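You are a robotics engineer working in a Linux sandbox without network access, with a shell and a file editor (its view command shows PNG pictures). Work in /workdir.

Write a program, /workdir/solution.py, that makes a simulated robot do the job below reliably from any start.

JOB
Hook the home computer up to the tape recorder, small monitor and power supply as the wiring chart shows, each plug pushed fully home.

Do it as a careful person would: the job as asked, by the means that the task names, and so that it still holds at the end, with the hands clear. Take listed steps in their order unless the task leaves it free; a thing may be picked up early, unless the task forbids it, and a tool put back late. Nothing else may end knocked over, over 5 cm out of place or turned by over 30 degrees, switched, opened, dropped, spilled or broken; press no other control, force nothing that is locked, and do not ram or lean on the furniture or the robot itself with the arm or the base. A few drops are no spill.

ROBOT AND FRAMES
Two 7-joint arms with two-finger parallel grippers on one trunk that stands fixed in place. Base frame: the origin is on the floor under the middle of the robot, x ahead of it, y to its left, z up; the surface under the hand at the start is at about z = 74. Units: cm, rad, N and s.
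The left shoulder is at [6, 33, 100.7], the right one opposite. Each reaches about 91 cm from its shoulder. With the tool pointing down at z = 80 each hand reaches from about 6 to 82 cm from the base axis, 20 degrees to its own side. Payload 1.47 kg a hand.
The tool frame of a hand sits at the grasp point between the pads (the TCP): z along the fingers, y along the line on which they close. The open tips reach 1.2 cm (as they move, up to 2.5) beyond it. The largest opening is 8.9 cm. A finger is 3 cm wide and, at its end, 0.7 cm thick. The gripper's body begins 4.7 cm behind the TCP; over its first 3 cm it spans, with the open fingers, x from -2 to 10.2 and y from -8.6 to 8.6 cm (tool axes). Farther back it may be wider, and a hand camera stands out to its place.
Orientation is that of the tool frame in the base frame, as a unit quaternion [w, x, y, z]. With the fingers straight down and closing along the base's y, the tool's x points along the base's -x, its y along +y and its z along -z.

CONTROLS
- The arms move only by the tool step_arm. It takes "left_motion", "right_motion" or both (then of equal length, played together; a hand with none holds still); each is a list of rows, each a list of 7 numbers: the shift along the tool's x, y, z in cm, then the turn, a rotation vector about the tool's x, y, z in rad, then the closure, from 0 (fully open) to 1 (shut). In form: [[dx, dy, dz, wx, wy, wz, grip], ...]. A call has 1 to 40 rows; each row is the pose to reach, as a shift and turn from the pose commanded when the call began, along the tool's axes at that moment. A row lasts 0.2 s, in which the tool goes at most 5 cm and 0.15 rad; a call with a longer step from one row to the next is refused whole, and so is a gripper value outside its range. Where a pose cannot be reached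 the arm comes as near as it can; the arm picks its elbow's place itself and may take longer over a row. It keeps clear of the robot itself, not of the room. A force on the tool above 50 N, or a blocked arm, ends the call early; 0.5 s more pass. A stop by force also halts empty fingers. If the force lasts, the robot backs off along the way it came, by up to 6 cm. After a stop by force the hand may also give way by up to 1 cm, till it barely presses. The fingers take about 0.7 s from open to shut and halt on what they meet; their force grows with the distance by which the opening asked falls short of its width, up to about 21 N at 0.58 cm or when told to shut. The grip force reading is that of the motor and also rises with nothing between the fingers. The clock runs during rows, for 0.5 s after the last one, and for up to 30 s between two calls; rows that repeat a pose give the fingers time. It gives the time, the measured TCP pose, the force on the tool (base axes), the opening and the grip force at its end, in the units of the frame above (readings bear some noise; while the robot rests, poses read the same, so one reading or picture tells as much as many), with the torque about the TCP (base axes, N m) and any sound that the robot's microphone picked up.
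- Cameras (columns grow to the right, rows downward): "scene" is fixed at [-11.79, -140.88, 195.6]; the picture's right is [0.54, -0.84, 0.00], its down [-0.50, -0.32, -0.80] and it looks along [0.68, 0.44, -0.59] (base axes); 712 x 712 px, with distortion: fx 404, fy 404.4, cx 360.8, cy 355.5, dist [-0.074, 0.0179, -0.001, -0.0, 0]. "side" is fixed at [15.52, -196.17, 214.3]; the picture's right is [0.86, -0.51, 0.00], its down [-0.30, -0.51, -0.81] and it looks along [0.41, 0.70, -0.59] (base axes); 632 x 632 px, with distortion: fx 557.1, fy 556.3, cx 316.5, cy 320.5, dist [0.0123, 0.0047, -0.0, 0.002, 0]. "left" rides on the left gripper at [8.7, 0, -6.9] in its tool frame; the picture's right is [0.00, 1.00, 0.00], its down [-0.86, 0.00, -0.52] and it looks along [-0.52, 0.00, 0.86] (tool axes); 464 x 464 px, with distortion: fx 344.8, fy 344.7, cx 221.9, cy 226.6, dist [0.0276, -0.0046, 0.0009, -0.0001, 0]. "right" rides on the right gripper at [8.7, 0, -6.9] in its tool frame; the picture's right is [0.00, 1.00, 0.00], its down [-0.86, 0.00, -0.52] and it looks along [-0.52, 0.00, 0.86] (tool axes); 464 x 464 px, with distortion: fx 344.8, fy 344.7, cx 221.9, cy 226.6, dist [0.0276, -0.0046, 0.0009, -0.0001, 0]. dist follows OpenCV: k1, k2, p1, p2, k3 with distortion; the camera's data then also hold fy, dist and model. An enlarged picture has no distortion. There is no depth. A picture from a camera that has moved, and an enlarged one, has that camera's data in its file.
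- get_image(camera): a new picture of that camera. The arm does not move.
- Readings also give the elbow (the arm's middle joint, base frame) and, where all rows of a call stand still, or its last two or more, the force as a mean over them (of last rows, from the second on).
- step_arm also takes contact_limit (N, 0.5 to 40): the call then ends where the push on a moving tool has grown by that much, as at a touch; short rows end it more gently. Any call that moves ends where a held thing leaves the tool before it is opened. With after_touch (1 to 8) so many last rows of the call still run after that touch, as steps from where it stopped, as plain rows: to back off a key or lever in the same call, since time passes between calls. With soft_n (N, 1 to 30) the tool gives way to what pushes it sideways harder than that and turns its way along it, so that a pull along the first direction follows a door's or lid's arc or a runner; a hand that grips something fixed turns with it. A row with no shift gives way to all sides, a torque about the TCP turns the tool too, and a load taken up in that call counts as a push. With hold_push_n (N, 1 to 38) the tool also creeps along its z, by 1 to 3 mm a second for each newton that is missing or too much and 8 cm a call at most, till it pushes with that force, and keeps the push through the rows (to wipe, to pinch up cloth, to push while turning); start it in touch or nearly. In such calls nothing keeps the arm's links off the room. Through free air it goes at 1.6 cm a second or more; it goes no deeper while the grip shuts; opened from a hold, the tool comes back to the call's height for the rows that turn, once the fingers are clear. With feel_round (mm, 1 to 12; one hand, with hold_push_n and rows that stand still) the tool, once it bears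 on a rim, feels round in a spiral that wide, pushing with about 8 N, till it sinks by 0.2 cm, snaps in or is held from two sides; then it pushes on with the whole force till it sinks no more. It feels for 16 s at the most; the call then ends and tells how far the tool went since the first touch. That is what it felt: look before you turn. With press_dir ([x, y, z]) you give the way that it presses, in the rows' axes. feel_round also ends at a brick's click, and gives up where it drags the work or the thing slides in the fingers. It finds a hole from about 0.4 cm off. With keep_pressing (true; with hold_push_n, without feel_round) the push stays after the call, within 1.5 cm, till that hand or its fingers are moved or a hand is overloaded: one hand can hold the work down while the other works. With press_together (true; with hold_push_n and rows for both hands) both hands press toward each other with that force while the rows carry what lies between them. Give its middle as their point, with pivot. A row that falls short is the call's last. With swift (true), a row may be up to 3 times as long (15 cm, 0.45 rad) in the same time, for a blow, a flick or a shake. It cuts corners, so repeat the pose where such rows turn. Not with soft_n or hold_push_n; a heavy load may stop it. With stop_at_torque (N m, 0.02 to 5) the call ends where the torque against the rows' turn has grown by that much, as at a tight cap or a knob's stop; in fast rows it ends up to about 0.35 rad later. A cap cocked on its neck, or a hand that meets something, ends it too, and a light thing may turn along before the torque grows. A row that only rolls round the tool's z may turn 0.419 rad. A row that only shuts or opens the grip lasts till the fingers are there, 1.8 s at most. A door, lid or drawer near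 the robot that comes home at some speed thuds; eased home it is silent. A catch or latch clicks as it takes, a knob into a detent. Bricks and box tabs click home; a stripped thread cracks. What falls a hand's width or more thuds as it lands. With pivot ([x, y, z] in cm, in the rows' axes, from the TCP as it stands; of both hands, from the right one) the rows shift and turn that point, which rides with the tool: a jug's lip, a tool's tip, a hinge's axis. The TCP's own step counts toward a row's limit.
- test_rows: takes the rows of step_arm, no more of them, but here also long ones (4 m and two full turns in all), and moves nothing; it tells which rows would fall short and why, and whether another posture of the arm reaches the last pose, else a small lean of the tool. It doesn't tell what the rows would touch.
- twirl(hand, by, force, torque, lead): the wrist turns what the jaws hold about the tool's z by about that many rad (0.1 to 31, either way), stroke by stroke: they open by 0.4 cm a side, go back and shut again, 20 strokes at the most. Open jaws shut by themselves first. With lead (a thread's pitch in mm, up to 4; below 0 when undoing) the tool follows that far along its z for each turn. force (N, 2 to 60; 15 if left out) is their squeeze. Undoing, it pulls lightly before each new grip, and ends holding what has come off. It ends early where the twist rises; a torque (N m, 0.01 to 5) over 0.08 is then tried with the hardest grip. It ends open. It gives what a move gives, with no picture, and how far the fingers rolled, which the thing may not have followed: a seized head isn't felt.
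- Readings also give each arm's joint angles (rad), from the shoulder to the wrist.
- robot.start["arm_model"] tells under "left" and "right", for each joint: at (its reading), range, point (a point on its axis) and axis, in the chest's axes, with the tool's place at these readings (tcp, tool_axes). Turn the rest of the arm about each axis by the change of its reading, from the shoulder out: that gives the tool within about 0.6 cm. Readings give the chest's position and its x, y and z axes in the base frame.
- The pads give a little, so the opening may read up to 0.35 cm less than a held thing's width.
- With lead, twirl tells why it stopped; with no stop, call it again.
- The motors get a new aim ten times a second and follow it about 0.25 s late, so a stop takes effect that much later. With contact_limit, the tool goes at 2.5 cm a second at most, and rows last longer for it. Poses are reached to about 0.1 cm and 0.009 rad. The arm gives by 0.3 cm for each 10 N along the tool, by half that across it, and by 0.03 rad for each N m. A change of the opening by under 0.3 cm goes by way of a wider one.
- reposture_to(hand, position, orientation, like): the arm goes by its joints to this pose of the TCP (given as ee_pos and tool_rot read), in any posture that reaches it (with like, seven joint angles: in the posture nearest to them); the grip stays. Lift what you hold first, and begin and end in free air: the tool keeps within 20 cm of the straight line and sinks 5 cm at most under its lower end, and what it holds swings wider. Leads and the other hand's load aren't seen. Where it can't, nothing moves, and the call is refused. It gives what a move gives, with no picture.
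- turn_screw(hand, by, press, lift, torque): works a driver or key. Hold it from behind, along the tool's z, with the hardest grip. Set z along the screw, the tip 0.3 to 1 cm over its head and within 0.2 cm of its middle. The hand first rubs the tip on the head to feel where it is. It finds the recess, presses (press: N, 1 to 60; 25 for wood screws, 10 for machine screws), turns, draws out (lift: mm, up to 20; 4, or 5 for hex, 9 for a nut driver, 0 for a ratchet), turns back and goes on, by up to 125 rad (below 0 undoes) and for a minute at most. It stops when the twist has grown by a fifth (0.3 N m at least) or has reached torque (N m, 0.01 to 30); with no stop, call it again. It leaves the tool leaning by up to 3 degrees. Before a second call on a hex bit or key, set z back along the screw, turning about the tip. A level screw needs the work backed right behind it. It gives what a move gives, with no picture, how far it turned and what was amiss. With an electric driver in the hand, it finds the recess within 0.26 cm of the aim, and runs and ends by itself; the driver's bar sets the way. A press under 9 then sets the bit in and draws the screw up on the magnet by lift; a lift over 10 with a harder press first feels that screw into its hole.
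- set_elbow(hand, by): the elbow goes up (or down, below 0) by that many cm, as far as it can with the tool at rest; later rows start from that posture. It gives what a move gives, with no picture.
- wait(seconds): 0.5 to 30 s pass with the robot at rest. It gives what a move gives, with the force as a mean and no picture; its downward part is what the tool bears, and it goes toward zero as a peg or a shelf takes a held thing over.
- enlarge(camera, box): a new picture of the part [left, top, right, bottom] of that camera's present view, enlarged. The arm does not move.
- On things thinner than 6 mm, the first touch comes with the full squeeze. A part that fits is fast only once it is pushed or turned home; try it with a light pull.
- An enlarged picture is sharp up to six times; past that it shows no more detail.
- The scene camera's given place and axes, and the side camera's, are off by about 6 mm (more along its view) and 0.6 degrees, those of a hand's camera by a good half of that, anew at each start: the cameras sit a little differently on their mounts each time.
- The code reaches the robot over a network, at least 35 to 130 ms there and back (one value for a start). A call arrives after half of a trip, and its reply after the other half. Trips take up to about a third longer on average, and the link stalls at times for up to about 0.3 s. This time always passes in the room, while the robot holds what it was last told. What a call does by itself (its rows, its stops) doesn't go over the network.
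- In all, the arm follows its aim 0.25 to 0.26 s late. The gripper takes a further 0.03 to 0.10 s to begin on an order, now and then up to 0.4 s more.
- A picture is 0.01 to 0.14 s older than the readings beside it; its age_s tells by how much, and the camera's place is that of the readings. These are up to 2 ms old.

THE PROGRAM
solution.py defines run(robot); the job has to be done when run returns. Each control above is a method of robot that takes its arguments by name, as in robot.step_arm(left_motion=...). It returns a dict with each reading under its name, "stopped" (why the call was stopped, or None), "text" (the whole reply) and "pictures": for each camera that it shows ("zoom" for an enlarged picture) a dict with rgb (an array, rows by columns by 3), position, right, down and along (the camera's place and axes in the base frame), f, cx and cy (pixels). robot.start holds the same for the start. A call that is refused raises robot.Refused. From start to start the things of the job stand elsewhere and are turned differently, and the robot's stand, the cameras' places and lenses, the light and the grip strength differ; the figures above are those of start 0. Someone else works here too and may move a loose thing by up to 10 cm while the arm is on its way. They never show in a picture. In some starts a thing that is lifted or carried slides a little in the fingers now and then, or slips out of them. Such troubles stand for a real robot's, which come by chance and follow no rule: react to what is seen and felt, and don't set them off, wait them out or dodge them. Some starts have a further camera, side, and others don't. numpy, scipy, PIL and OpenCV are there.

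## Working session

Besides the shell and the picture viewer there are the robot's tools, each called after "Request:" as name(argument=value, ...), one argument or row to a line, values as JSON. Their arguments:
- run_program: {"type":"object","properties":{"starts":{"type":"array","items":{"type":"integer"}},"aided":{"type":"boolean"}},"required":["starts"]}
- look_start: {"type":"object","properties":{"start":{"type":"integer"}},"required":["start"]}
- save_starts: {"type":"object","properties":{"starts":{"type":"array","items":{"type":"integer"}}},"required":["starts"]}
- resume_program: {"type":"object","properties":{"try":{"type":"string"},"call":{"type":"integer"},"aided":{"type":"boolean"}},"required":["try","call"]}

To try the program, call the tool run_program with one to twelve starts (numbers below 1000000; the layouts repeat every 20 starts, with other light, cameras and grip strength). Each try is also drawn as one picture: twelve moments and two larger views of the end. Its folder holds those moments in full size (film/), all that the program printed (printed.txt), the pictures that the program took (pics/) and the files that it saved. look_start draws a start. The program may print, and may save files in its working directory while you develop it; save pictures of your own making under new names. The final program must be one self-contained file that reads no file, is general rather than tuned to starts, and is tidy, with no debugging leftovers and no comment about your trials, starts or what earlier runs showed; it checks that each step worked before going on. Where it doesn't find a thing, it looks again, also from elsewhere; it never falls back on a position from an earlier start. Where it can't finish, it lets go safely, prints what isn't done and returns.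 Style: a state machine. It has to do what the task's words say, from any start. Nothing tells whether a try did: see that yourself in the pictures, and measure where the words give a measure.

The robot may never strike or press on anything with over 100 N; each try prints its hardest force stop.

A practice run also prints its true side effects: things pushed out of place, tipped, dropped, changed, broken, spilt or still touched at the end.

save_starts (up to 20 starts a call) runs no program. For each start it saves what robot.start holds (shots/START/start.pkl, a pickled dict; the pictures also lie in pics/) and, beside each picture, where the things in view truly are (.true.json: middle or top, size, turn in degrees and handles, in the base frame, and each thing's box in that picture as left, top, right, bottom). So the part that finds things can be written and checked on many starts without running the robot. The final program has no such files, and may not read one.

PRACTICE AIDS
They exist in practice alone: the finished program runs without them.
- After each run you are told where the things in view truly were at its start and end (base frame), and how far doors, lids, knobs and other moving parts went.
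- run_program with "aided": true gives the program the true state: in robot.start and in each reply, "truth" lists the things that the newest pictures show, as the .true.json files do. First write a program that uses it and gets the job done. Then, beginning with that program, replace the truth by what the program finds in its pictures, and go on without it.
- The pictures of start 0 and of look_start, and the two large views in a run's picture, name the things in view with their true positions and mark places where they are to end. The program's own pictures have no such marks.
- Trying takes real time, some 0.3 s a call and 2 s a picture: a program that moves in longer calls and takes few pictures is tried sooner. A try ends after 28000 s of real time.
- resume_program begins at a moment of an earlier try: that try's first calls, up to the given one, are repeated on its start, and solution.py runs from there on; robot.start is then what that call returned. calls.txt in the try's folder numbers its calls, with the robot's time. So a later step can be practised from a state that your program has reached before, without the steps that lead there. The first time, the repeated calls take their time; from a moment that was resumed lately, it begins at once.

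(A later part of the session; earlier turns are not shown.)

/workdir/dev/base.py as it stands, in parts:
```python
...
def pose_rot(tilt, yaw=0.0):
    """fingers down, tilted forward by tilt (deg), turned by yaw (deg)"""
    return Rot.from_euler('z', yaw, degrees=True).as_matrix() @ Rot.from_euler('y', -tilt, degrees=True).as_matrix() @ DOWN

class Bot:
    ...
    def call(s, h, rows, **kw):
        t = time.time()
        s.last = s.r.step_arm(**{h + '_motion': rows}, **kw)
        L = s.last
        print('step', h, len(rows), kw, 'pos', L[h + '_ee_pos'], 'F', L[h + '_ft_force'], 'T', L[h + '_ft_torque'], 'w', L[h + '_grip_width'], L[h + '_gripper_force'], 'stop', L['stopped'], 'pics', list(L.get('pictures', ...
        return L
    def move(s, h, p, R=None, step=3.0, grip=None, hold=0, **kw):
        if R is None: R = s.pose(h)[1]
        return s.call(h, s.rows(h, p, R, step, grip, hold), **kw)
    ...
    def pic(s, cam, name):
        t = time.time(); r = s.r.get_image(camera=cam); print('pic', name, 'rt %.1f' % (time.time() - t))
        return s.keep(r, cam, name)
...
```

View /workdir/view/a.png

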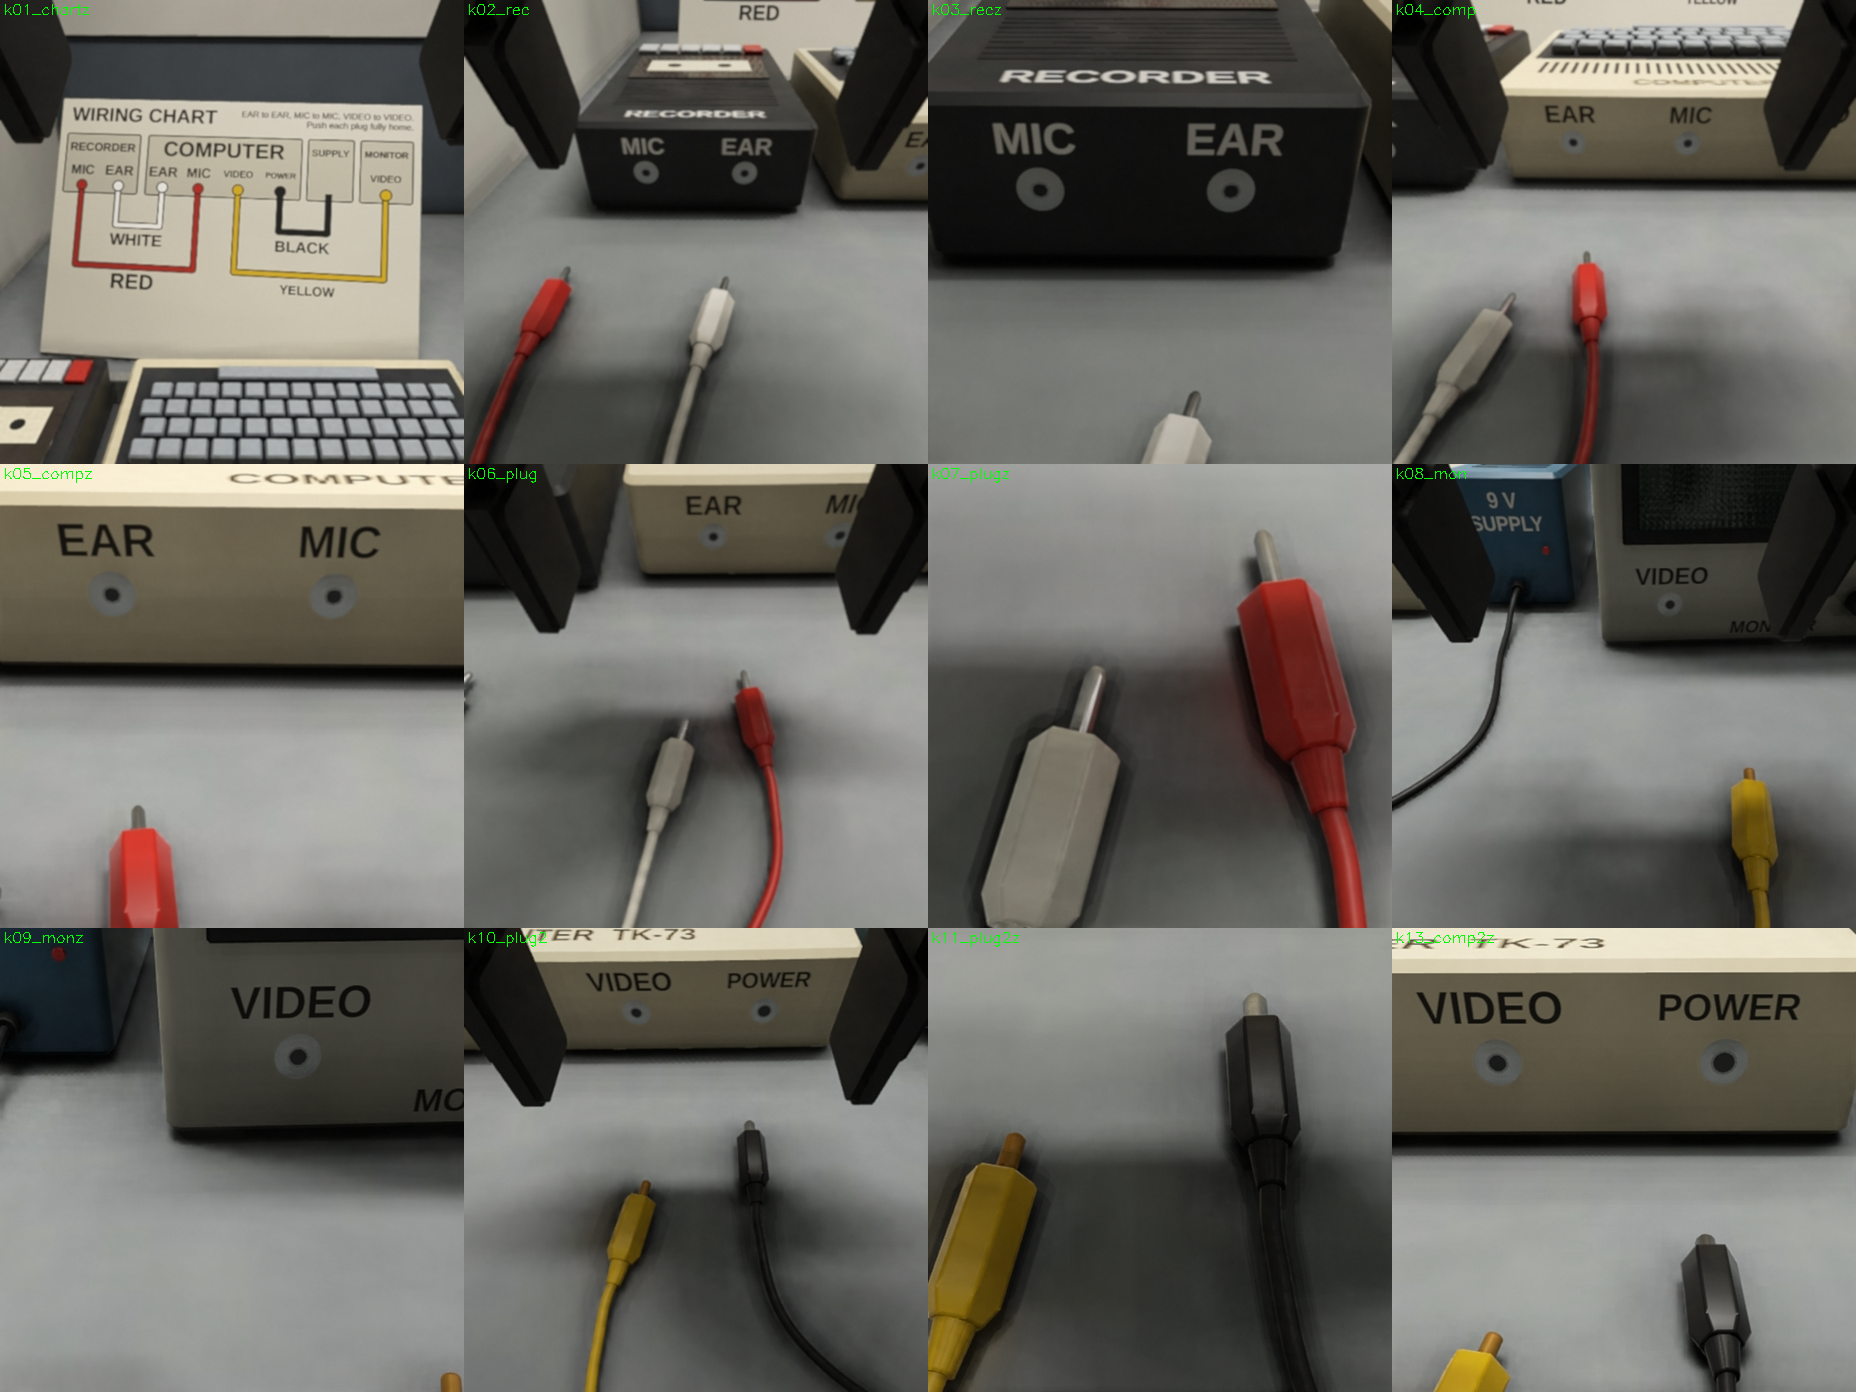

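View /workdir/view/b.png

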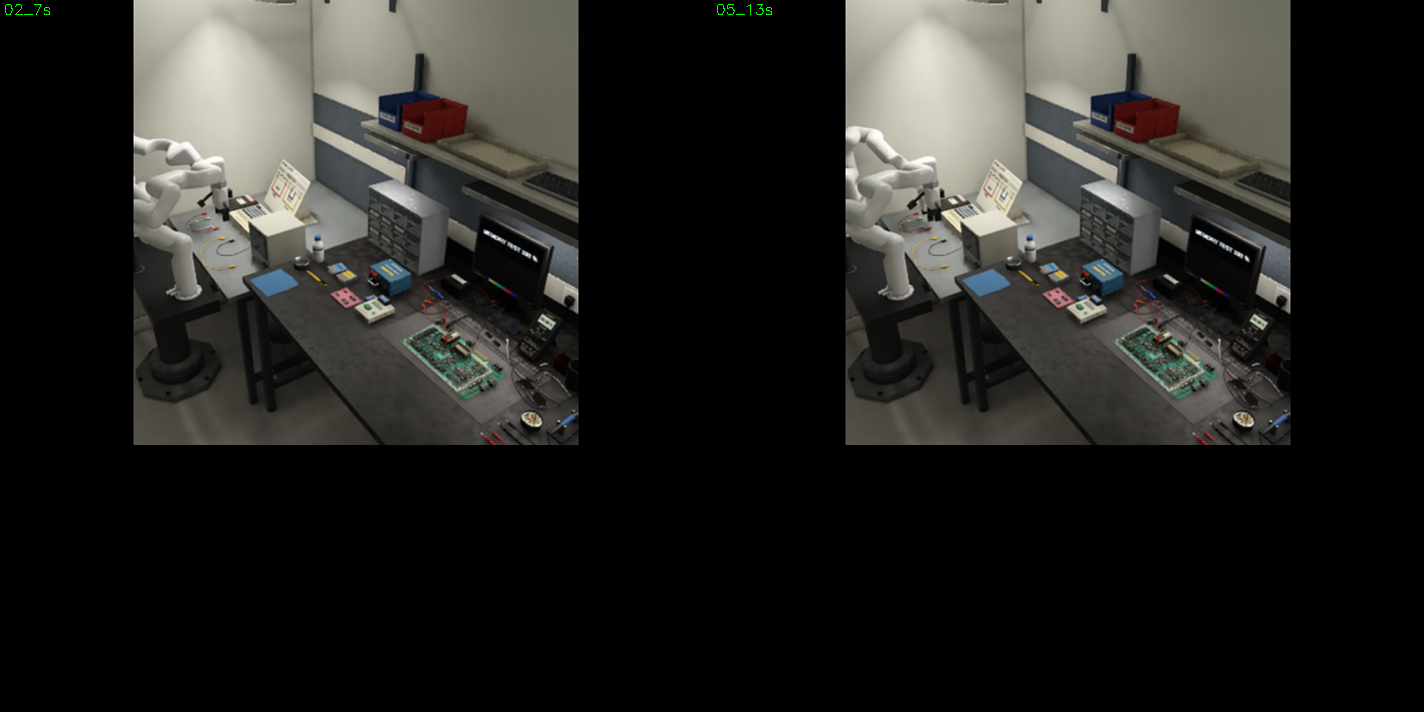

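```bash
cd /workdir; cat > dev/kin.py <<'E'
import pickle,numpy as np
from scipy.spatial.transform import Rotation as Rot
def fk(m,q,chest=np.array([0,0,100.7])):
    P=np.array(m['point'],float);A=np.array(m['axis'],float);t=np.array(m['tcp'],float);T=np.array(m['tool_axes'],float).T
    for i in range(7):
        R=Rot.from_rotvec(A[i]/np.linalg.norm(A[i])*(q[i]-m['at'][i])).as_matrix();c=P[i].copy()
        P[i+1:]=(P[i+1:]-c)@R.T+c;A[i+1:]=A[i+1:]@R.T;t=R@(t-c)+c;T=R@T
    return P+chest,A,t+chest,T
E
python3 - <<'E'
import sys;sys.path.insert(0,'dev')
from kin import *
import glob
np.set_printoptions(precision=1,suppress=True,linewidth=200)
m=pickle.load(open('shots/2/start.pkl','rb'))['arm_model']
for f in sorted(glob.glob('runs/002_start2/k*.pkl'))[::2]:
    r=pickle.load(open(f,'rb'))['read']
    for h in ('left','right'):
        P,A,t,T=fk(m[h],r[h+'_joint angles'])
        print(f[-14:],h,r[h+'_ee_pos'],r[h+'_joint angles'],'elbow',r[h+'_elbow'],'wrist',P[4],'tcp',t)
for s in range(20):
    d=pickle.load(open(f'shots/{s}/start.pkl','rb'));print(s,d['left_joint angles'],d['left_elbow'],d['right_joint angles'],d['right_elbow'])
E
```

```text
/k00_chart.pkl left [44.92, 14.96, 107.94] [0.316, -0.567, 0.197, 2.447, -0.265, 0.733, -2.478] elbow [-5.21, 35.66, 128.27] wrist [ 26.   19.6 124.9] tcp [ 44.9  15.  108. ]
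/k00_chart.pkl right [29.78, -24.91, 104.96] [0.557, -0.808, -0.152, 2.454, -0.11, 1.491, -2.681] elbow [-8.26, -43.15, 124.5] wrist [ 23.  -28.3 129.6] tcp [ 29.8 -24.9 104.9]
t2/k02_rec.pkl left [40.27, 33.72, 83.52] [0.281, -0.358, -0.449, 2.951, -0.538, 0.19, -2.796] elbow [1.05, 36.93, 129.89] wrist [ 25.   36.3 104.1] tcp [40.3 33.8 83.5]
t2/k02_rec.pkl right [29.77, -25.0, 104.96] [0.557, -0.808, -0.152, 2.454, -0.11, 1.491, -2.681] elbow [-8.26, -43.15, 124.5] wrist [ 23.  -28.3 129.6] tcp [ 29.8 -24.9 104.9]
2/k04_comp.pkl left [40.06, 16.76, 82.16] [0.339, -0.148, 0.077, 2.796, -0.641, 0.211, -2.114] elbow [6.72, 32.4, 130.81] wrist [ 27.9  23.3 104. ] tcp [40.  16.7 82.1]
2/k04_comp.pkl right [29.8, -24.92, 104.99] [0.557, -0.808, -0.152, 2.454, -0.11, 1.491, -2.681] elbow [-8.26, -43.15, 124.5] wrist [ 23.  -28.3 129.6] tcp [ 29.8 -24.9 104.9]
2/k06_plug.pkl left [40.44, 20.8, 81.81] [0.497, -0.07, -0.157, 2.606, -0.03, 0.611, -2.782] elbow [9.27, 31.99, 130.32] wrist [ 33.4  23.4 106.5] tcp [40.4 20.8 81.8]
2/k06_plug.pkl right [29.8, -24.93, 104.99] [0.557, -0.808, -0.152, 2.454, -0.11, 1.491, -2.681] elbow [-8.26, -43.15, 124.5] wrist [ 23.  -28.3 129.6] tcp [ 29.8 -24.9 104.9]
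t2/k08_mon.pkl left [37.33, 25.65, 91.42] [0.429, -0.459, -0.194, 2.632, -0.105, 0.96, -2.831] elbow [-1.24, 37.56, 129.62] wrist [ 30.   28.1 116. ] tcp [37.3 25.7 91.4]
t2/k08_mon.pkl right [35.02, -19.9, 82.07] [0.311, -0.368, 0.112, 3.004, -0.508, 0.213, -2.241] elbow [0.22, -34.31, 129.92] wrist [ 22.2 -25.7 103.7] tcp [ 35.  -19.8  82. ]
/k10_plug2.pkl left [37.33, 25.66, 91.41] [0.429, -0.459, -0.194, 2.632, -0.105, 0.958, -2.833] elbow [-1.24, 37.56, 129.62] wrist [ 30.   28.1 116. ] tcp [37.4 25.7 91.4]
/k10_plug2.pkl right [40.8, 2.93, 81.99] [0.571, 0.312, 0.237, 2.11, -0.106, 0.726, -2.26] elbow [17.15, -24.66, 127.12] wrist [ 35.9  -3.  106.7] tcp [40.8  2.9 82. ]
/k12_comp2.pkl left [37.32, 25.65, 91.4] [0.429, -0.459, -0.194, 2.632, -0.103, 0.958, -2.833] elbow [-1.38, 37.42, 129.38] wrist [ 30.   28.1 116. ] tcp [37.4 25.7 91.4]
/k12_comp2.pkl right [40.07, 3.0, 82.1] [0.78, 0.216, 0.084, 2.302, -0.648, 0.48, -1.721] elbow [13.7, -24.65, 128.2] wrist [ 30.6  -4.4 104.9] tcp [40.1  3.  82.1]
0 [0.445, -0.38, -0.108, 2.032, -0.04, 1.489, -2.794] [0.9, 35.8, 129.79] [0.585, -0.112, -0.072, 1.997, -0.009, 1.257, -2.625] [7.8, -32.42, 130.58]
1 [-0.789, -0.606, 0.648, 2.203, 0.353, 1.45, 2.864] [-1.01, 21.39, 127.39] [0.45, -0.066, 0.091, 1.878, 0.007, 1.33, -2.602] [8.56, -31.29, 130.28]
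2 [0.344, -0.48, -0.087, 2.119, -0.04, 1.501, -2.871] [-2.28, 36.7, 129.1] [0.663, -0.188, 0.024, 2.0, 0.005, 1.33, -2.456] [5.7, -33.09, 130.48]
3 [-1.791, -0.389, 1.541, 1.888, 0.407, 1.288, 2.77] [13.47, 23.2, 127.74] [0.604, -0.112, -0.087, 1.913, -0.01, 1.34, -2.621] [7.62, -32.35, 130.36]
4 [1.093, 1.087, -2.068, 1.789, 0.96, 1.887, 2.218] [21.62, 13.18, 116.54] [0.723, -0.131, -0.215, 2.04, -0.03, 1.229, -2.621] [7.53, -33.15, 130.62]
5 [0.447, -0.302, -0.293, 2.121, -0.089, 1.311, -2.953] [3.34, 36.12, 130.12] [0.51, -0.007, 0.07, 1.93, 0.0, 1.218, -2.562] [9.87, -30.05, 129.91]
6 [0.393, -0.262, -0.241, 2.143, -0.065, 1.251, -2.962] [4.03, 35.29, 130.08] [0.45, -0.065, 0.091, 1.89, 0.007, 1.316, -2.602] [8.5, -30.99, 130.37]
7 [0.38, -0.435, -0.089, 2.072, -0.038, 1.503, -2.84] [-0.72, 36.32, 129.32] [0.442, -0.066, 0.094, 1.965, 0.007, 1.243, -2.608] [8.51, -31.12, 130.35]
8 [-0.531, -0.063, 0.36, 2.0, 0.024, 1.201, 2.962] [9.38, 32.92, 130.27] [0.117, 0.356, 0.553, 1.428, -0.187, 1.41, -2.47] [19.78, -28.44, 126.69]
9 [0.424, -0.351, -0.079, 2.241, -0.028, 1.251, -2.782] [1.43, 35.52, 129.84] [0.965, -0.182, -0.449, 1.995, -0.08, 1.311, -2.597] [7.32, -34.91, 130.4]
10 [0.415, -0.433, -0.115, 2.04, -0.049, 1.531, -2.829] [-1.01, 36.79, 129.37] [0.625, -0.169, 0.065, 1.864, 0.01, 1.447, -2.452] [6.14, -32.84, 130.54]
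11 [0.319, -0.503, -0.079, 2.241, -0.038, 1.403, -2.883] [-2.86, 36.59, 128.54] [0.644, -0.147, 0.063, 1.861, 0.009, 1.428, -2.435] [6.62, -32.11, 130.64]
12 [-1.531, -0.49, 1.145, 2.042, 0.457, 1.342, 2.597] [10.39, 21.19, 127.38] [0.67, -0.202, 0.005, 1.883, 0.0, 1.461, -2.466] [5.54, -33.6, 130.56]
13 [-0.995, -0.56, 0.639, 2.182, 0.325, 1.435, 2.662] [2.12, 21.25, 128.13] [0.506, 0.15, 0.192, 1.758, -0.03, 1.236, -2.435] [13.96, -27.5, 128.91]
14 [0.389, -0.449, -0.101, 2.1, -0.045, 1.489, -2.841] [-1.43, 36.83, 129.48] [0.777, -0.145, -0.276, 2.084, -0.042, 1.197, -2.623] [7.51, -33.79, 130.26]
15 [-0.787, -0.649, 0.457, 2.241, 0.271, 1.501, 2.709] [-2.18, 21.28, 126.99] [0.651, -0.141, 0.059, 1.857, 0.009, 1.426, -2.431] [6.43, -32.04, 130.32]
16 [-1.108, -0.735, 0.585, 2.152, 0.379, 1.63, 2.513] [1.29, 17.01, 125.5] [0.473, 0.063, 0.161, 1.836, -0.01, 1.243, -2.505] [11.95, -29.13, 129.73]
17 [0.552, -0.45, -0.379, 2.168, -0.164, 1.396, -2.906] [-0.15, 38.97, 129.47] [0.223, 0.209, 0.415, 1.649, -0.087, 1.302, -2.487] [16.19, -28.47, 128.27]
18 [0.248, -0.497, -0.028, 2.121, -0.014, 1.518, -2.918] [-3.03, 35.56, 128.77] [0.668, -0.129, 0.051, 1.831, 0.007, 1.44, -2.423] [6.91, -32.08, 130.25]
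19 [-0.834, -0.588, 0.766, 2.267, 0.407, 1.34, 2.885] [-0.24, 20.62, 127.33] [0.644, -0.211, 0.026, 1.911, 0.005, 1.44, -2.473] [5.3, -33.85, 130.36]
```

```bash
cd /workdir; cat > dev/cam.py <<'E'
import numpy as np,cv2,pickle,json
def axes(p): return np.array([p['right'],p['down'],p['along']],float)
def K(p): return np.array([[p['f'],0,p['cx']],[0,p.get('fy',p['f']),p['cy']],[0,0,1.]])
def D(p): return np.array(p.get('dist',np.zeros(5)),float)
def rays(p,uv):
    n=cv2.undistortPoints(np.array(uv,float).reshape(-1,1,2),K(p),D(p)).reshape(-1,2)
    return np.c_[n,np.ones(len(n))]@axes(p)
def onz(p,uv,z):
    d=rays(p,uv);o=np.array(p['position']);return o+d*((z-o[2])/d[:,2:3])
def proj(p,X):
    c=(np.array(X,float).reshape(-1,3)-p['position'])@axes(p).T
    return cv2.projectPoints(c,np.zeros(3),np.zeros(3),K(p),D(p))[0].reshape(-1,2)
def topview(p,z,x0,x1,y0,y1,res):
    xs=np.arange(x1,x0,-res);ys=np.arange(y1,y0,-res)
    X=np.stack([*np.meshgrid(xs,ys,indexing='ij'),np.full((len(xs),len(ys)),z)],-1)
    uv=proj(p,X).reshape(len(xs),len(ys),2).astype(np.float32)
    return cv2.remap(p['rgb'],uv[...,0],uv[...,1],cv2.INTER_LINEAR)
E
python3 - <<'E'
import sys;sys.path.insert(0,'dev')
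from cam import *
T=[]
for s in (0,2,4,12):
    d=pickle.load(open(f'shots/{s}/start.pkl','rb'))
    im=topview(d['pictures']['left'],74,20,90,20,65,0.1)
    for y in range(20,65,5): cv2.line(im,((65-y)*10,0),((65-y)*10,12),(255,0,0)); cv2.putText(im,str(y),((65-y)*10,25),0,.4,(255,0,0))
    T.append(im)
cv2.imwrite('view/a.png',np.hstack(T)[:,:,::-1])
im=cv2.imread('shots/2/pics/000_side.png')[100:450,0:350]; im2=cv2.imread('shots/4/pics/000_side.png')[100:450,0:350]
cv2.imwrite('view/b.png',cv2.resize(np.hstack([im,im2]),None,fx=2,fy=2,interpolation=cv2.INTER_CUBIC))
E
```

```text
(no output)
```

View /workdir/view/a.png

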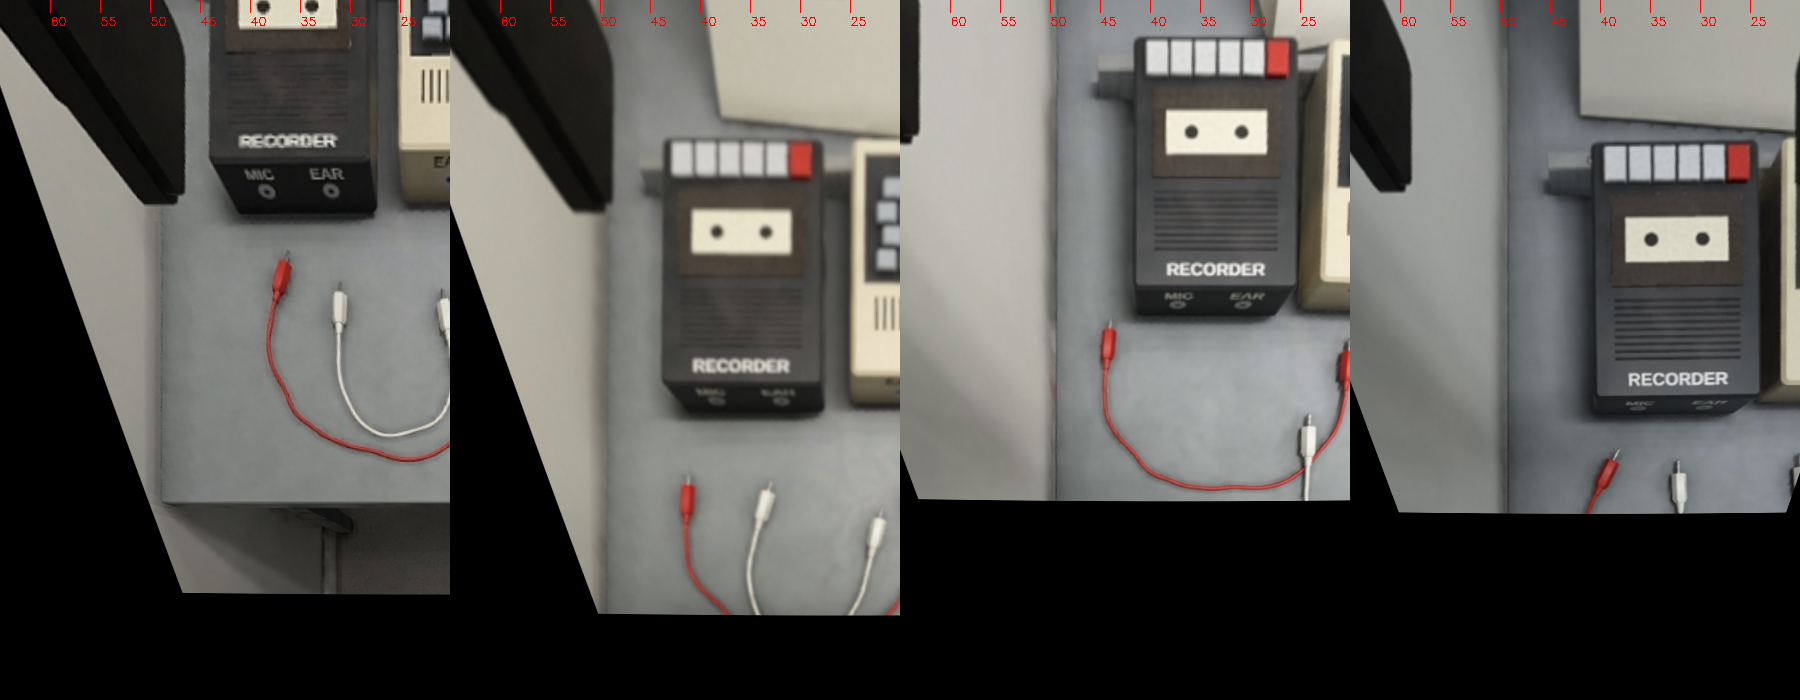

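View /workdir/view/b.png

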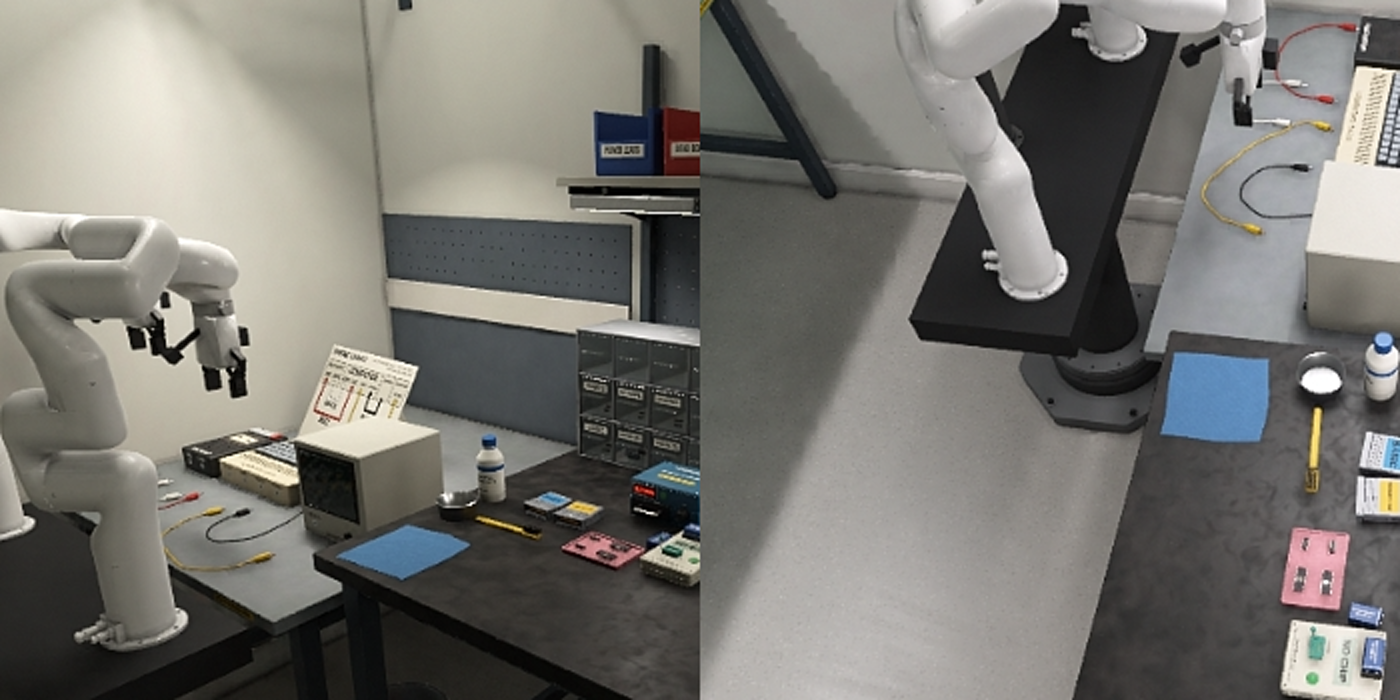

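```bash
cd /workdir; cat >> dev/kin.py <<'E'
def jac(m,q):
    P,A,t,T=fk(m,q)
    return np.vstack([np.cross(A,t-P).T/100,A.T]),t,T,P,A
def track(m,q,p,R,n=30,W=None):
    q=np.array(q,float);_,_,t0,T0=fk(m,q);w=Rot.from_matrix(T0.T@R).as_rotvec()
    W=np.ones(7) if W is None else W
    for k in range(1,n+1):
        pk=t0+(p-t0)*k/n;Rk=T0@Rot.from_rotvec(w*k/n).as_matrix()
        for it in range(3):
            J,t,T,_,_=jac(m,q);e=np.r_[(pk-t)/100,Rot.from_matrix(Rk@T.T).as_rotvec()]
            Jw=J*W
            q+=W*(Jw.T@np.linalg.solve(Jw@Jw.T+1e-6*np.eye(6),e))
    return q
E
python3 - <<'E'
import sys;sys.path.insert(0,'dev')
from kin import *
import glob
np.set_printoptions(precision=3,suppress=True,linewidth=200)
d=pickle.load(open('shots/2/start.pkl','rb'));m=d['arm_model']
seq={'left':[d['left_joint angles']],'right':[d['right_joint angles']]}
for f in sorted(glob.glob('runs/002_start2/k*.pkl'))[::2]:
    r=pickle.load(open(f,'rb'))['read']
    for h in seq:
        if np.abs(np.array(r[h+'_joint angles'])-seq[h][-1]).max()>.01: seq[h].append(r[h+'_joint angles'])
for h in seq:
    for a,b in zip(seq[h],seq[h][1:]):
        _,_,t,T=fk(m[h],b);print(h,np.array(b),'\n    ',track(m[h],a,t,T))
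E
```

```text
left [ 0.316 -0.567  0.197  2.447 -0.265  0.733 -2.478] 
     [ 0.304 -0.568  0.207  2.447 -0.255  0.731 -2.485]
left [ 0.281 -0.358 -0.449  2.951 -0.538  0.19  -2.796] 
     [ 0.17  -0.349 -0.293  2.964 -0.355  0.171 -2.923]
left [ 0.339 -0.148  0.077  2.796 -0.641  0.211 -2.114] 
     [ 0.327 -0.148  0.09   2.797 -0.636  0.21  -2.118]
left [ 0.497 -0.07  -0.157  2.606 -0.03   0.611 -2.782] 
     [ 0.49  -0.07  -0.15   2.606 -0.029  0.611 -2.783]
left [ 0.429 -0.459 -0.194  2.632 -0.105  0.96  -2.831] 
     [ 0.427 -0.459 -0.192  2.632 -0.104  0.96  -2.832]
right [ 0.557 -0.808 -0.152  2.454 -0.11   1.491 -2.681] 
     [ 0.55  -0.807 -0.148  2.454 -0.107  1.49  -2.685]
right [ 0.311 -0.368  0.112  3.004 -0.508  0.213 -2.241] 
     [ 0.295 -0.37   0.135  3.006 -0.481  0.21  -2.259]
right [ 0.571  0.312  0.237  2.11  -0.106  0.726 -2.26 ] 
     [ 0.565  0.312  0.243  2.11  -0.109  0.726 -2.258]
right [ 0.78   0.216  0.084  2.302 -0.648  0.48  -1.721] 
     [ 0.783  0.216  0.081  2.302 -0.647  0.48  -1.722]
```

```bash
cd /workdir; cat > dev/post.py <<'E'
import sys;sys.path.insert(0,'dev')
from kin import *
from base import pose_rot
from scipy.optimize import least_squares
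np.set_printoptions(precision=2,suppress=True,linewidth=200)
M=pickle.load(open('shots/2/start.pkl','rb'))['arm_model']
def lean(h,P):
    u=P[4]-P[0];u/=np.linalg.norm(u);e=P[3]-P[0];e-=u*(e@u)
    s=np.cross([0,0,1],u);s/=np.linalg.norm(s);v=np.cross(u,s)
    return np.arctan2(e@s,e@v)
def ik(h,p,R,sw,q0):
    def f(q):
        P,A,t,T=fk(M[h],q)
        return np.r_[(t-p)/30,Rot.from_matrix(R@T.T).as_rotvec(),lean(h,P)-sw,1e-3*(q-q0)]
    r=least_squares(f,q0);return r.x,np.abs(r.fun[:7]).max()
if __name__=='__main__':
  for tilt in (0,15):
   for sw in (-20,-35):
    print('tilt',tilt,'lean',sw)
    for p in ([32,42],[32,18],[45,44],[45,12],[65,40],[65,13]):
        out=[]
        for yaw in (-25,0,25):
            q,e=ik('left',np.array([*p,77.]),pose_rot(tilt,yaw),np.radians(sw),np.array([-0.8,-0.6,0.65,2.2,0.35,1.2,2.86]))
            out.append(f'{q} {e:.2f}')
        print(p,*out,fk(M['left'],q)[0][3])
E
python3 dev/post.py
```

```text
tilt 0 lean -20
[32, 42] [-1.34 -0.38  1.2   2.89  0.76  0.52  1.84] 0.00 [-1.34 -0.38  1.2   2.89  0.76  0.52  2.28] 0.00 [-1.34 -0.38  1.2   2.89  0.76  0.52  2.72] 0.00 [  8.76  23.16 128.65]
[32, 18] [-0.71 -0.35  1.39  2.81  0.75  0.52  2.7 ] 0.00 [-0.71 -0.35  1.39  2.81  0.75  0.52  3.13] 0.00 [-0.71 -0.35  1.39  2.81  0.75  0.52  3.57] 0.00 [  2.31  23.02 128.5 ]
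[45, 44] [-2.29 -0.4   2.08  2.45  0.66  0.59  1.95] 0.00 [-2.29 -0.4   2.08  2.45  0.66  0.59  2.39] 0.00 [-2.29 -0.4   2.08  2.45  0.66  0.59  2.82] 0.00 [ 18.56  25.7  126.68]
[45, 12] [-1.72 -0.45  2.24  2.32  0.62  0.63  2.75] 0.00 [-1.72 -0.45  2.24  2.32  0.62  0.63  3.19] 0.00 [-1.72 -0.45  2.24  2.32  0.62  0.63  3.63] 0.00 [ 12.4   18.09 125.65]
[65, 40] [-2.82 -0.75  2.61  1.68  0.47  0.85  2.3 ] 0.00 [-2.82 -0.75  2.61  1.68  0.47  0.85  2.73] 0.00 [-2.82 -0.75  2.61  1.68  0.47  0.85  3.17] 0.00 [ 28.86  28.17 119.14]
[65, 13] [-2.44 -0.82  2.66  1.52  0.45  0.91  2.77] 0.00 [-2.44 -0.82  2.66  1.52  0.45  0.91  3.21] 0.00 [-2.44 -0.82  2.66  1.52  0.45  0.91  3.65] 0.00 [ 26.41  19.   117.23]
tilt 0 lean -35
[32, 42] [-1.51 -0.62  1.41  2.85  1.06  0.72  1.64] 0.00 [-1.51 -0.62  1.41  2.85  1.06  0.72  2.07] 0.00 [-1.51 -0.62  1.41  2.85  1.06  0.72  2.51] 0.00 [ 10.21  16.4  125.04]
[32, 18] [-0.8  -0.61  1.52  2.77  1.05  0.72  2.49] 0.00 [-0.8  -0.61  1.52  2.77  1.05  0.72  2.92] 0.00 [-0.8  -0.61  1.52  2.77  1.05  0.72  3.36] 0.00 [ -1.78  17.45 124.85]
[45, 44] [-2.1  -0.64  1.88  2.41  0.97  0.77  1.75] 0.00 [-2.1  -0.64  1.88  2.41  0.97  0.77  2.18] 0.00 [-2.1  -0.64  1.88  2.41  0.97  0.77  2.62] 0.00 [ 19.91  19.28 123.16]
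[45, 12] [-1.48 -0.68  1.98  2.28  0.93  0.8   2.55] 0.00 [-1.49 -0.68  1.98  2.28  0.93  0.8   2.99] 0.00 [-1.49 -0.68  1.98  2.28  0.93  0.8   3.42] 0.00 [  9.09  12.69 122.24]
[65, 40] [-2.6  -0.88  2.31  1.65  0.77  0.97  2.13] 0.00 [-2.6  -0.88  2.31  1.65  0.77  0.97  2.57] 0.00 [-2.6  -0.88  2.31  1.65  0.77  0.97  3.01] 0.00 [ 29.32  23.46 116.54]
[65, 13] [-2.24 -0.94  2.35  1.5   0.74  1.02  2.62] 0.00 [-2.24 -0.94  2.35  1.5   0.74  1.02  3.06] 0.00 [-2.24 -0.94  2.35  1.5   0.74  1.02  3.5 ] 0.00 [ 24.99  15.01 114.89]
tilt 15 lean -20
[32, 42] [-1.29 -0.39  1.1   2.95  1.32  0.52  1.29] 0.00 [-1.18 -0.39  1.13  2.99  1.44  0.36  1.73] 0.00 [-1.15 -0.37  1.24  3.    1.41  0.22  2.31] 0.00 [  6.87  22.77 128.63]
[32, 18] [-0.53 -0.35  1.42  2.91  1.4   0.23  2.26] 0.00 [-0.52 -0.35  1.45  2.94  1.02  0.16  3.09] 0.00 [-0.5  -0.36  1.36  2.94  0.45  0.22  4.  ] 0.00 [  0.41  24.07 128.53]
[45, 44] [-2.23 -0.38  1.99  2.54  1.21  0.53  1.43] 0.00 [-2.15 -0.39  2.    2.57  1.26  0.39  1.88] 0.00 [-2.11 -0.39  2.04  2.59  1.14  0.26  2.49] 0.00 [ 16.96  23.91 126.83]
[45, 12] [-1.55 -0.43  2.19  2.47  1.1   0.31  2.39] 0.00 [-1.53 -0.43  2.2   2.49  0.76  0.25  3.16] 0.00 [-1.55 -0.43  2.19  2.46  0.36  0.32  3.95] 0.00 [ 10.    17.84 126.  ]
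[65, 40] [-2.76 -0.68  2.56  1.88  0.9   0.62  1.93] 0.00 [-2.7  -0.67  2.56  1.93  0.81  0.49  2.46] 0.00 [-2.67 -0.67  2.56  1.94  0.57  0.43  3.11] 0.00 [ 26.6   25.78 120.93]
[65, 13] [-2.32 -0.73  2.6   1.81  0.74  0.53  2.53] 0.00 [-2.3  -0.73  2.6   1.81  0.52  0.48  3.17] 0.00 [-2.3  -0.75  2.61  1.76  0.28  0.55  3.82] 0.00 [ 23.5   17.48 119.1 ]
tilt 15 lean -35
[32, 42] [-1.49 -0.63  1.31  2.94  1.46  0.76  1.23] 0.00 [-1.36 -0.63  1.34  2.98  1.56  0.61  1.7 ] 0.00 [-1.29 -0.62  1.42  2.99  1.55  0.46  2.26] 0.00 [  6.44  15.88 125.04]
[32, 18] [-0.6  -0.61  1.51  2.9   1.54  0.48  2.21] 0.00 [-0.59 -0.61  1.58  2.9   1.35  0.39  2.87] 0.00 [-0.6  -0.61  1.59  2.88  1.04  0.41  3.58] 0.00 [ -4.91  19.14 124.67]
[45, 44] [-2.07 -0.63  1.8   2.52  1.39  0.77  1.35] 0.00 [-1.98 -0.63  1.82  2.55  1.44  0.62  1.8 ] 0.00 [-1.93 -0.64  1.86  2.56  1.38  0.49  2.35] 0.00 [ 17.36  17.32 123.3 ]
[45, 12] [-1.33 -0.66  1.95  2.44  1.35  0.53  2.26] 0.00 [-1.3  -0.67  1.98  2.44  1.16  0.46  2.89] 0.00 [-1.32 -0.68  1.99  2.41  0.88  0.48  3.57] 0.00 [  5.58  12.4  122.18]
[65, 40] [-2.52 -0.83  2.25  1.85  1.16  0.8   1.8 ] 0.00 [-2.46 -0.83  2.25  1.89  1.12  0.67  2.3 ] 0.00 [-2.42 -0.84  2.26  1.9   0.96  0.59  2.88] 0.00 [ 26.7   20.24 117.86]
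[65, 13] [-2.09 -0.87  2.3   1.77  1.06  0.69  2.37] 0.00 [-2.06 -0.88  2.3   1.78  0.9   0.63  2.95] 0.00 [-2.06 -0.9   2.32  1.73  0.68  0.66  3.57] 0.00 [ 21.3   12.73 116.23]
```

```bash
cd /workdir; python3 - <<'E'
import sys;sys.path.insert(0,'dev')
from cam import *
np.set_printoptions(precision=2,suppress=True,linewidth=200)
L=lambda n:pickle.load(open(f'runs/002_start2/{n}.pkl','rb'))
def tri(obs):
    A=np.zeros((3,3));b=np.zeros(3)
    for p,uv in obs:
        d=rays(p,[uv])[0];d/=np.linalg.norm(d);Q=np.eye(3)-np.outer(d,d);A+=Q;b+=Q@p['position']
    return np.linalg.solve(A,b)
def fl(u,v): return (463-u%464,463-v%464)
def onx(p,uv,x):
    d=rays(p,[uv])[0];return p['position']+d*(x-p['position'][0])/d[0]
print('EAR',tri([(L('k05_compz'),fl(112,594)),(L('k06_plug'),fl(713,537))]))
for n,uv,x in [('k05_compz',(112,594),49.55),('k05_compz',(334,596),49.55),('k06_plug',(713,537),49.55),('k13_comp2z',(1497,1063),49.55),('k13_comp2z',(1724,1062),49.55),('k10_plug2',(636,1013),49.55),('k03_recz',(1040,190),48.55),('k03_recz',(1231,191),48.55),('k09_monz',(298,1056),43.9),('k13_comp2z',(1497,1131),49.55),('k13_comp2z',(1497,972),49.55)]:
    print(n,onx(L(n),fl(*uv),x))
p=L('k07_plugz')
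for uv in [(1097,668),(1264,532),(1019,772),(1119,763),(982,893),(1080,888)]: print(onz(p,[fl(*uv)],74.6))
# finger tips in tool frame
E
```

```text
EAR [49.36 20.4  77.16]
k05_compz [49.55 20.41 77.11]
k05_compz [49.55 13.43 77.06]
k06_plug [49.55 20.42 77.  ]
k13_comp2z [49.55  6.73 76.73]
k13_comp2z [49.55 -0.41 76.78]
k10_plug2 [49.55  6.74 76.7 ]
k03_recz [48.55 37.44 77.11]
k03_recz [48.55 31.46 77.07]
k09_monz [ 43.9  -22.15  77.19]
k13_comp2z [49.55  7.   74.31]
k13_comp2z [49.55  6.42 79.51]
[[39.46 21.84 74.6 ]]
[[42.14 18.98 74.6 ]]
[[37.67 22.99 74.6 ]]
[[37.81 21.46 74.6 ]]
[[35.82 23.4  74.6 ]]
[[35.88 21.99 74.6 ]]
```

```bash
cd /workdir; cat >> dev/base.py <<'E'

from scipy.optimize import least_squares
def fk(m, q):
    P = np.array(m['point'], float); A = np.array(m['axis'], float); t = np.array(m['tcp'], float); T = np.array(m['tool_axes'], float).T
    for i in range(7):
        R = cv2.Rodrigues(A[i] / np.linalg.norm(A[i]) * (q[i] - m['at'][i]))[0]; c = P[i].copy()
        P[i+1:] = (P[i+1:] - c) @ R.T + c; A[i+1:] = A[i+1:] @ R.T; t = R @ (t - c) + c; T = R @ T
    return P + [0, 0, 100.7], A, t + [0, 0, 100.7], T
def lean(P):
    u = P[4] - P[0]; u /= np.linalg.norm(u); e = P[3] - P[0]; e -= u * (e @ u)
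    s = np.cross([0, 0, 1], u); s /= np.linalg.norm(s); v = np.cross(u, s)
    return np.arctan2(e @ s, e @ v)
def ik(m, p, R, sw, q0):
    def f(q):
        P, A, t, T = fk(m, q)
        return np.r_[(t - p) / 30, Rot.from_matrix(R @ T.T).as_rotvec(), lean(P) - sw, 1e-3 * (q - q0)]
    return least_squares(f, q0).x
def quat(R):
    q = Rot.from_matrix(R).as_quat(); return [float(q[3]), *map(float, q[:3])]
def repost(b, h, p, R, sw, q0):
    m = b.r.start['arm_model'][h] if 'arm_model' in b.r.start else MODEL[h]
    q = ik(m, np.array(p, float), R, np.radians(sw), np.array(q0, float))
    b.last = b.r.reposture_to(hand=h, position=list(map(float, p)), orientation=quat(R), like=list(map(float, q)))
    print('repost', h, q.round(2), '->', b.last[h + '_joint angles'], b.last[h + '_ee_pos'], b.last['stopped'], b.last['clock'])
QL = [-0.8, -0.6, 0.65, 2.2, 0.35, 1.2, 2.6]
QR = [0.6, -0.1, 0.0, 2.0, 0.0, 1.2, -2.6]
E
sed -i "s/'stop', L\['stopped'\], 'pics', list(L.get('pictures', {})),/'stop', L['stopped'], 'q', L[h + '_joint angles'], [l for l in L['text'].split('\\\\n') if not l.startswith(('left', 'right', 'chest', 'clock'))],/" dev/base.py; grep -n "stop'" dev/base.py
cat > dev/e2.py <<'E'

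def run(robot):
    b = Bot(robot)
    b.move('right', [48, -20, 92], pose_rot(0))
    repost(b, 'left', [48, 25, 100], pose_rot(0), -30, QL)
    b.move('left', [48, 10, 96], pose_rot(50, -90))
    b.pic('left', 'side_open')
    b.move('right', [48, -20, 92], pose_rot(0, -90))
    b.pic('left', 'front_open')
    for g in (0.4, 0.72, 0.86, 1.0):
        b.move('right', [48, -20, 92], pose_rot(0, -90), grip=g, hold=3)
        b.pic('left', 'front_%d' % (g * 100))
        b.pic('right', 'own_%d' % (g * 100))
    b.move('right', [48, -20, 92], pose_rot(0, 0))
    b.pic('left', 'side_shut')
    b.move('right', [48, -16, 80], pose_rot(0, 0))
    r = b.move('right', [48, -16, 75.5], pose_rot(0, 0), step=0.3, contact_limit=3)
    b.move('right', [48, -16, 79], pose_rot(15, 0))
    r = b.move('right', [48, -16, 75.5], pose_rot(15, 0), step=0.3, contact_limit=3)
    b.move('right', [48, -16, 78], pose_rot(15, 0), grip=0.72, hold=2)
    r = b.move('right', [48, -16, 75.5], pose_rot(15, 0), step=0.2, contact_limit=3)
    print(r['text'])
    b.move('right', [48, -16, 85], pose_rot(15, 0))
E
cat dev/base.py dev/e2.py > solution.py
```

```text
29:        print('step', h, len(rows), kw, 'pos', L[h + '_ee_pos'], 'F', L[h + '_ft_force'], 'T', L[h + '_ft_torque'], 'w', L[h + '_grip_width'], L[h + '_gripper_force'], 'stop', L['stopped'], 'q', L[h + '_joint angles'], [l for l in L['text'].split('\n') if not l.startswith(('left', 'right', 'chest', 'clock'))], 't', L['clock'], 'rt %.1f' % (time.time() - t))
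```

Request:
run_program(
  starts=[6],
  aided=true,
)

```text
start 6: the program ran to its end; ended at 39 s after 27 calls; force stops 0; side effects: none; picture: runs/003_start6/film.png
truly, at the start (base frame, cm): white lead middle [49.1, 28.5, 74.3]; white plug middle [57.1, 35.2, 74.6], turned -90.0 degrees; white plug middle [57.2, 23.2, 74.6], turned -90.0 degrees; red lead middle [40.7, 22.6, 74.1]; red plug middle [49.6, 34.8, 74.6], turned -87.0 degrees; red plug middle [50.8, 11.3, 74.6], turned -87.0 degrees; yellow lead middle [48.2, -6.8, 74.3]; yellow plug middle [59.5, 7.6, 74.6], turned -95.0 degrees; yellow plug middle [56.5, -23.2, 74.6], turned -95.0 degrees; black lead middle [57.4, -8.0, 74.4]; black plug middle [61.4, 0.5, 74.6], turned -90.0 degrees; tape recorder middle [79.3, 34.5, 77.3], turned -90.0 degrees; power supply middle [80.5, -11.5, 78.5], turned -90.0 degrees; small monitor middle [78.8, -28.5, 84.5], turned -90.0 degrees; home computer middle [78.4, 10.4, 77.5], turned -87.0 degrees
truly, at the end (base frame, cm): white lead middle [49.1, 28.5, 74.3]; white plug middle [57.1, 35.2, 74.6], turned -90.0 degrees; white plug middle [57.2, 23.2, 74.6], turned -90.0 degrees; red lead middle [40.7, 22.6, 74.1]; red plug middle [49.6, 34.8, 74.6], turned -87.0 degrees; red plug middle [50.8, 11.3, 74.6], turned -87.0 degrees; yellow lead middle [48.2, -6.8, 74.3]; yellow plug middle [59.5, 7.6, 74.6], turned -95.0 degrees; yellow plug middle [56.5, -23.2, 74.6], turned -95.0 degrees; black lead middle [57.4, -8.0, 74.4]; black plug middle [61.4, 0.5, 74.6], turned -90.0 degrees; power supply middle [80.5, -11.5, 78.5], turned -90.0 degrees; small monitor middle [78.8, -28.5, 84.5], turned -90.0 degrees; home computer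 middle [78.4, 10.4, 77.5], turned -87.0 degrees; tape recorder middle [79.3, 34.5, 77.3], turned -90.0 degrees
ight 3 {} pos [48.01, -15.94, 78.9] F [-0.1, -0.2, -0.2] T [-0.01, 0.01, -0.04] w 0.0 22.2 stop None q [0.506, 0.182, -0.127, 2.506, -0.356, 0.225, -2.416] [] t 32.1 rt 1.5
step right 12 {'contact_limit': 3} pos [47.88, -15.83, 76.75] F [-1.1, -0.9, 1.0] T [0.0, 0.07, -0.04] w 0.0 22.8 stop stopped in row 10 (right hand): the force on the tool changed by as much as was asked; the commanded pose now lies on the row's line, as far along as the tool got q [0.524, 0.248, -0.15, 2.503, -0.401, 0.164, -2.368] ["stopped in row 10 (right hand): the force on the tool changed by as much as was asked; the commanded pose now lies on the row's line, as far along as the tool got"] t 34.7 rt 2.4
step right 3 {} pos [48.02, -16.04, 77.96] F [-0.3, 0.1, -0.2] T [-0.01, 0.01, 0.0] w 2.47 0.1 stop None q [0.478, 0.208, -0.106, 2.512, -0.353, 0.187, -2.433] [] t 35.8 rt 2.0
step right 13 {'contact_limit': 3} pos [48.02, -16.1, 76.82] F [-0.5, -0.6, 1.0] T [0.04, 0.01, 0.02] w 2.47 0.1 stop stopped in row 9 (right hand): the force on the tool changed by as much as was asked; the commanded pose now lies on the row's line, as far along as the tool got q [0.508, 0.246, -0.141, 2.505, -0.4, 0.161, -2.379] ["stopped in row 9 (right hand): the force on the tool changed by as much as was asked; the commanded pose now lies on the row's line, as far along as the tool got"] t 38.1 rt 1.9
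clock: 38.1
left_ee_pos: [47.99, 10.08, 95.89]
left_tool_rot: [0.298, 0.642, 0.64, -0.299]
left_ft_force: [0.4, 0.1, 0.0]
left_ft_torque: [0.02, 0.02, -0.01]
left_grip_width: 8.88
left_gripper_force: 0.0
left_joint angles: [-0.559, -0.037, 0.728, 2.281, 1.086, 1.058, 1.08]
left_elbow: [10.38, 31.47, 130.18]
right_ee_pos: [48.02, -16.1, 76.82]
right_tool_rot: [0.131, 0.0, 0.991, -0.001]
right_ft_force: [-0.5, -0.6, 1.0]
right_ft_torque: [0.04, 0.01, 0.02]
right_grip_width: 2.47
right_gripper_force: 0.1
right_joint angles: [0.508, 0.246, -0.141, 2.505, -0.4, 0.161, -2.379]
right_elbow: [17.16, -27.47, 127.9]
right joints allow a turn about the tool's z of: [6.283, -1.047]
chest position: [0.01, 0.01, 100.72]
chest axes: [[1.0, 0.0, 0.0], [0.0, 1.0, 0.0], [0.0, 0.0, 1.0]]
stopped in row 9 (right hand): the force on the tool changed by as much as was asked; the commanded pose now lies on the row's line, as far along as the tool got
step right 3 {} pos [48.01, -16.05, 84.92] F [-1.1, -0.1, -0.5] T [0.0, -0.02, -0.01] w 2.47 0.1 stop None q [0.459, 0.007, -0.059, 2.494, -0.26, 0.408, -2.515] [] t 39.2 rt 1.0
```

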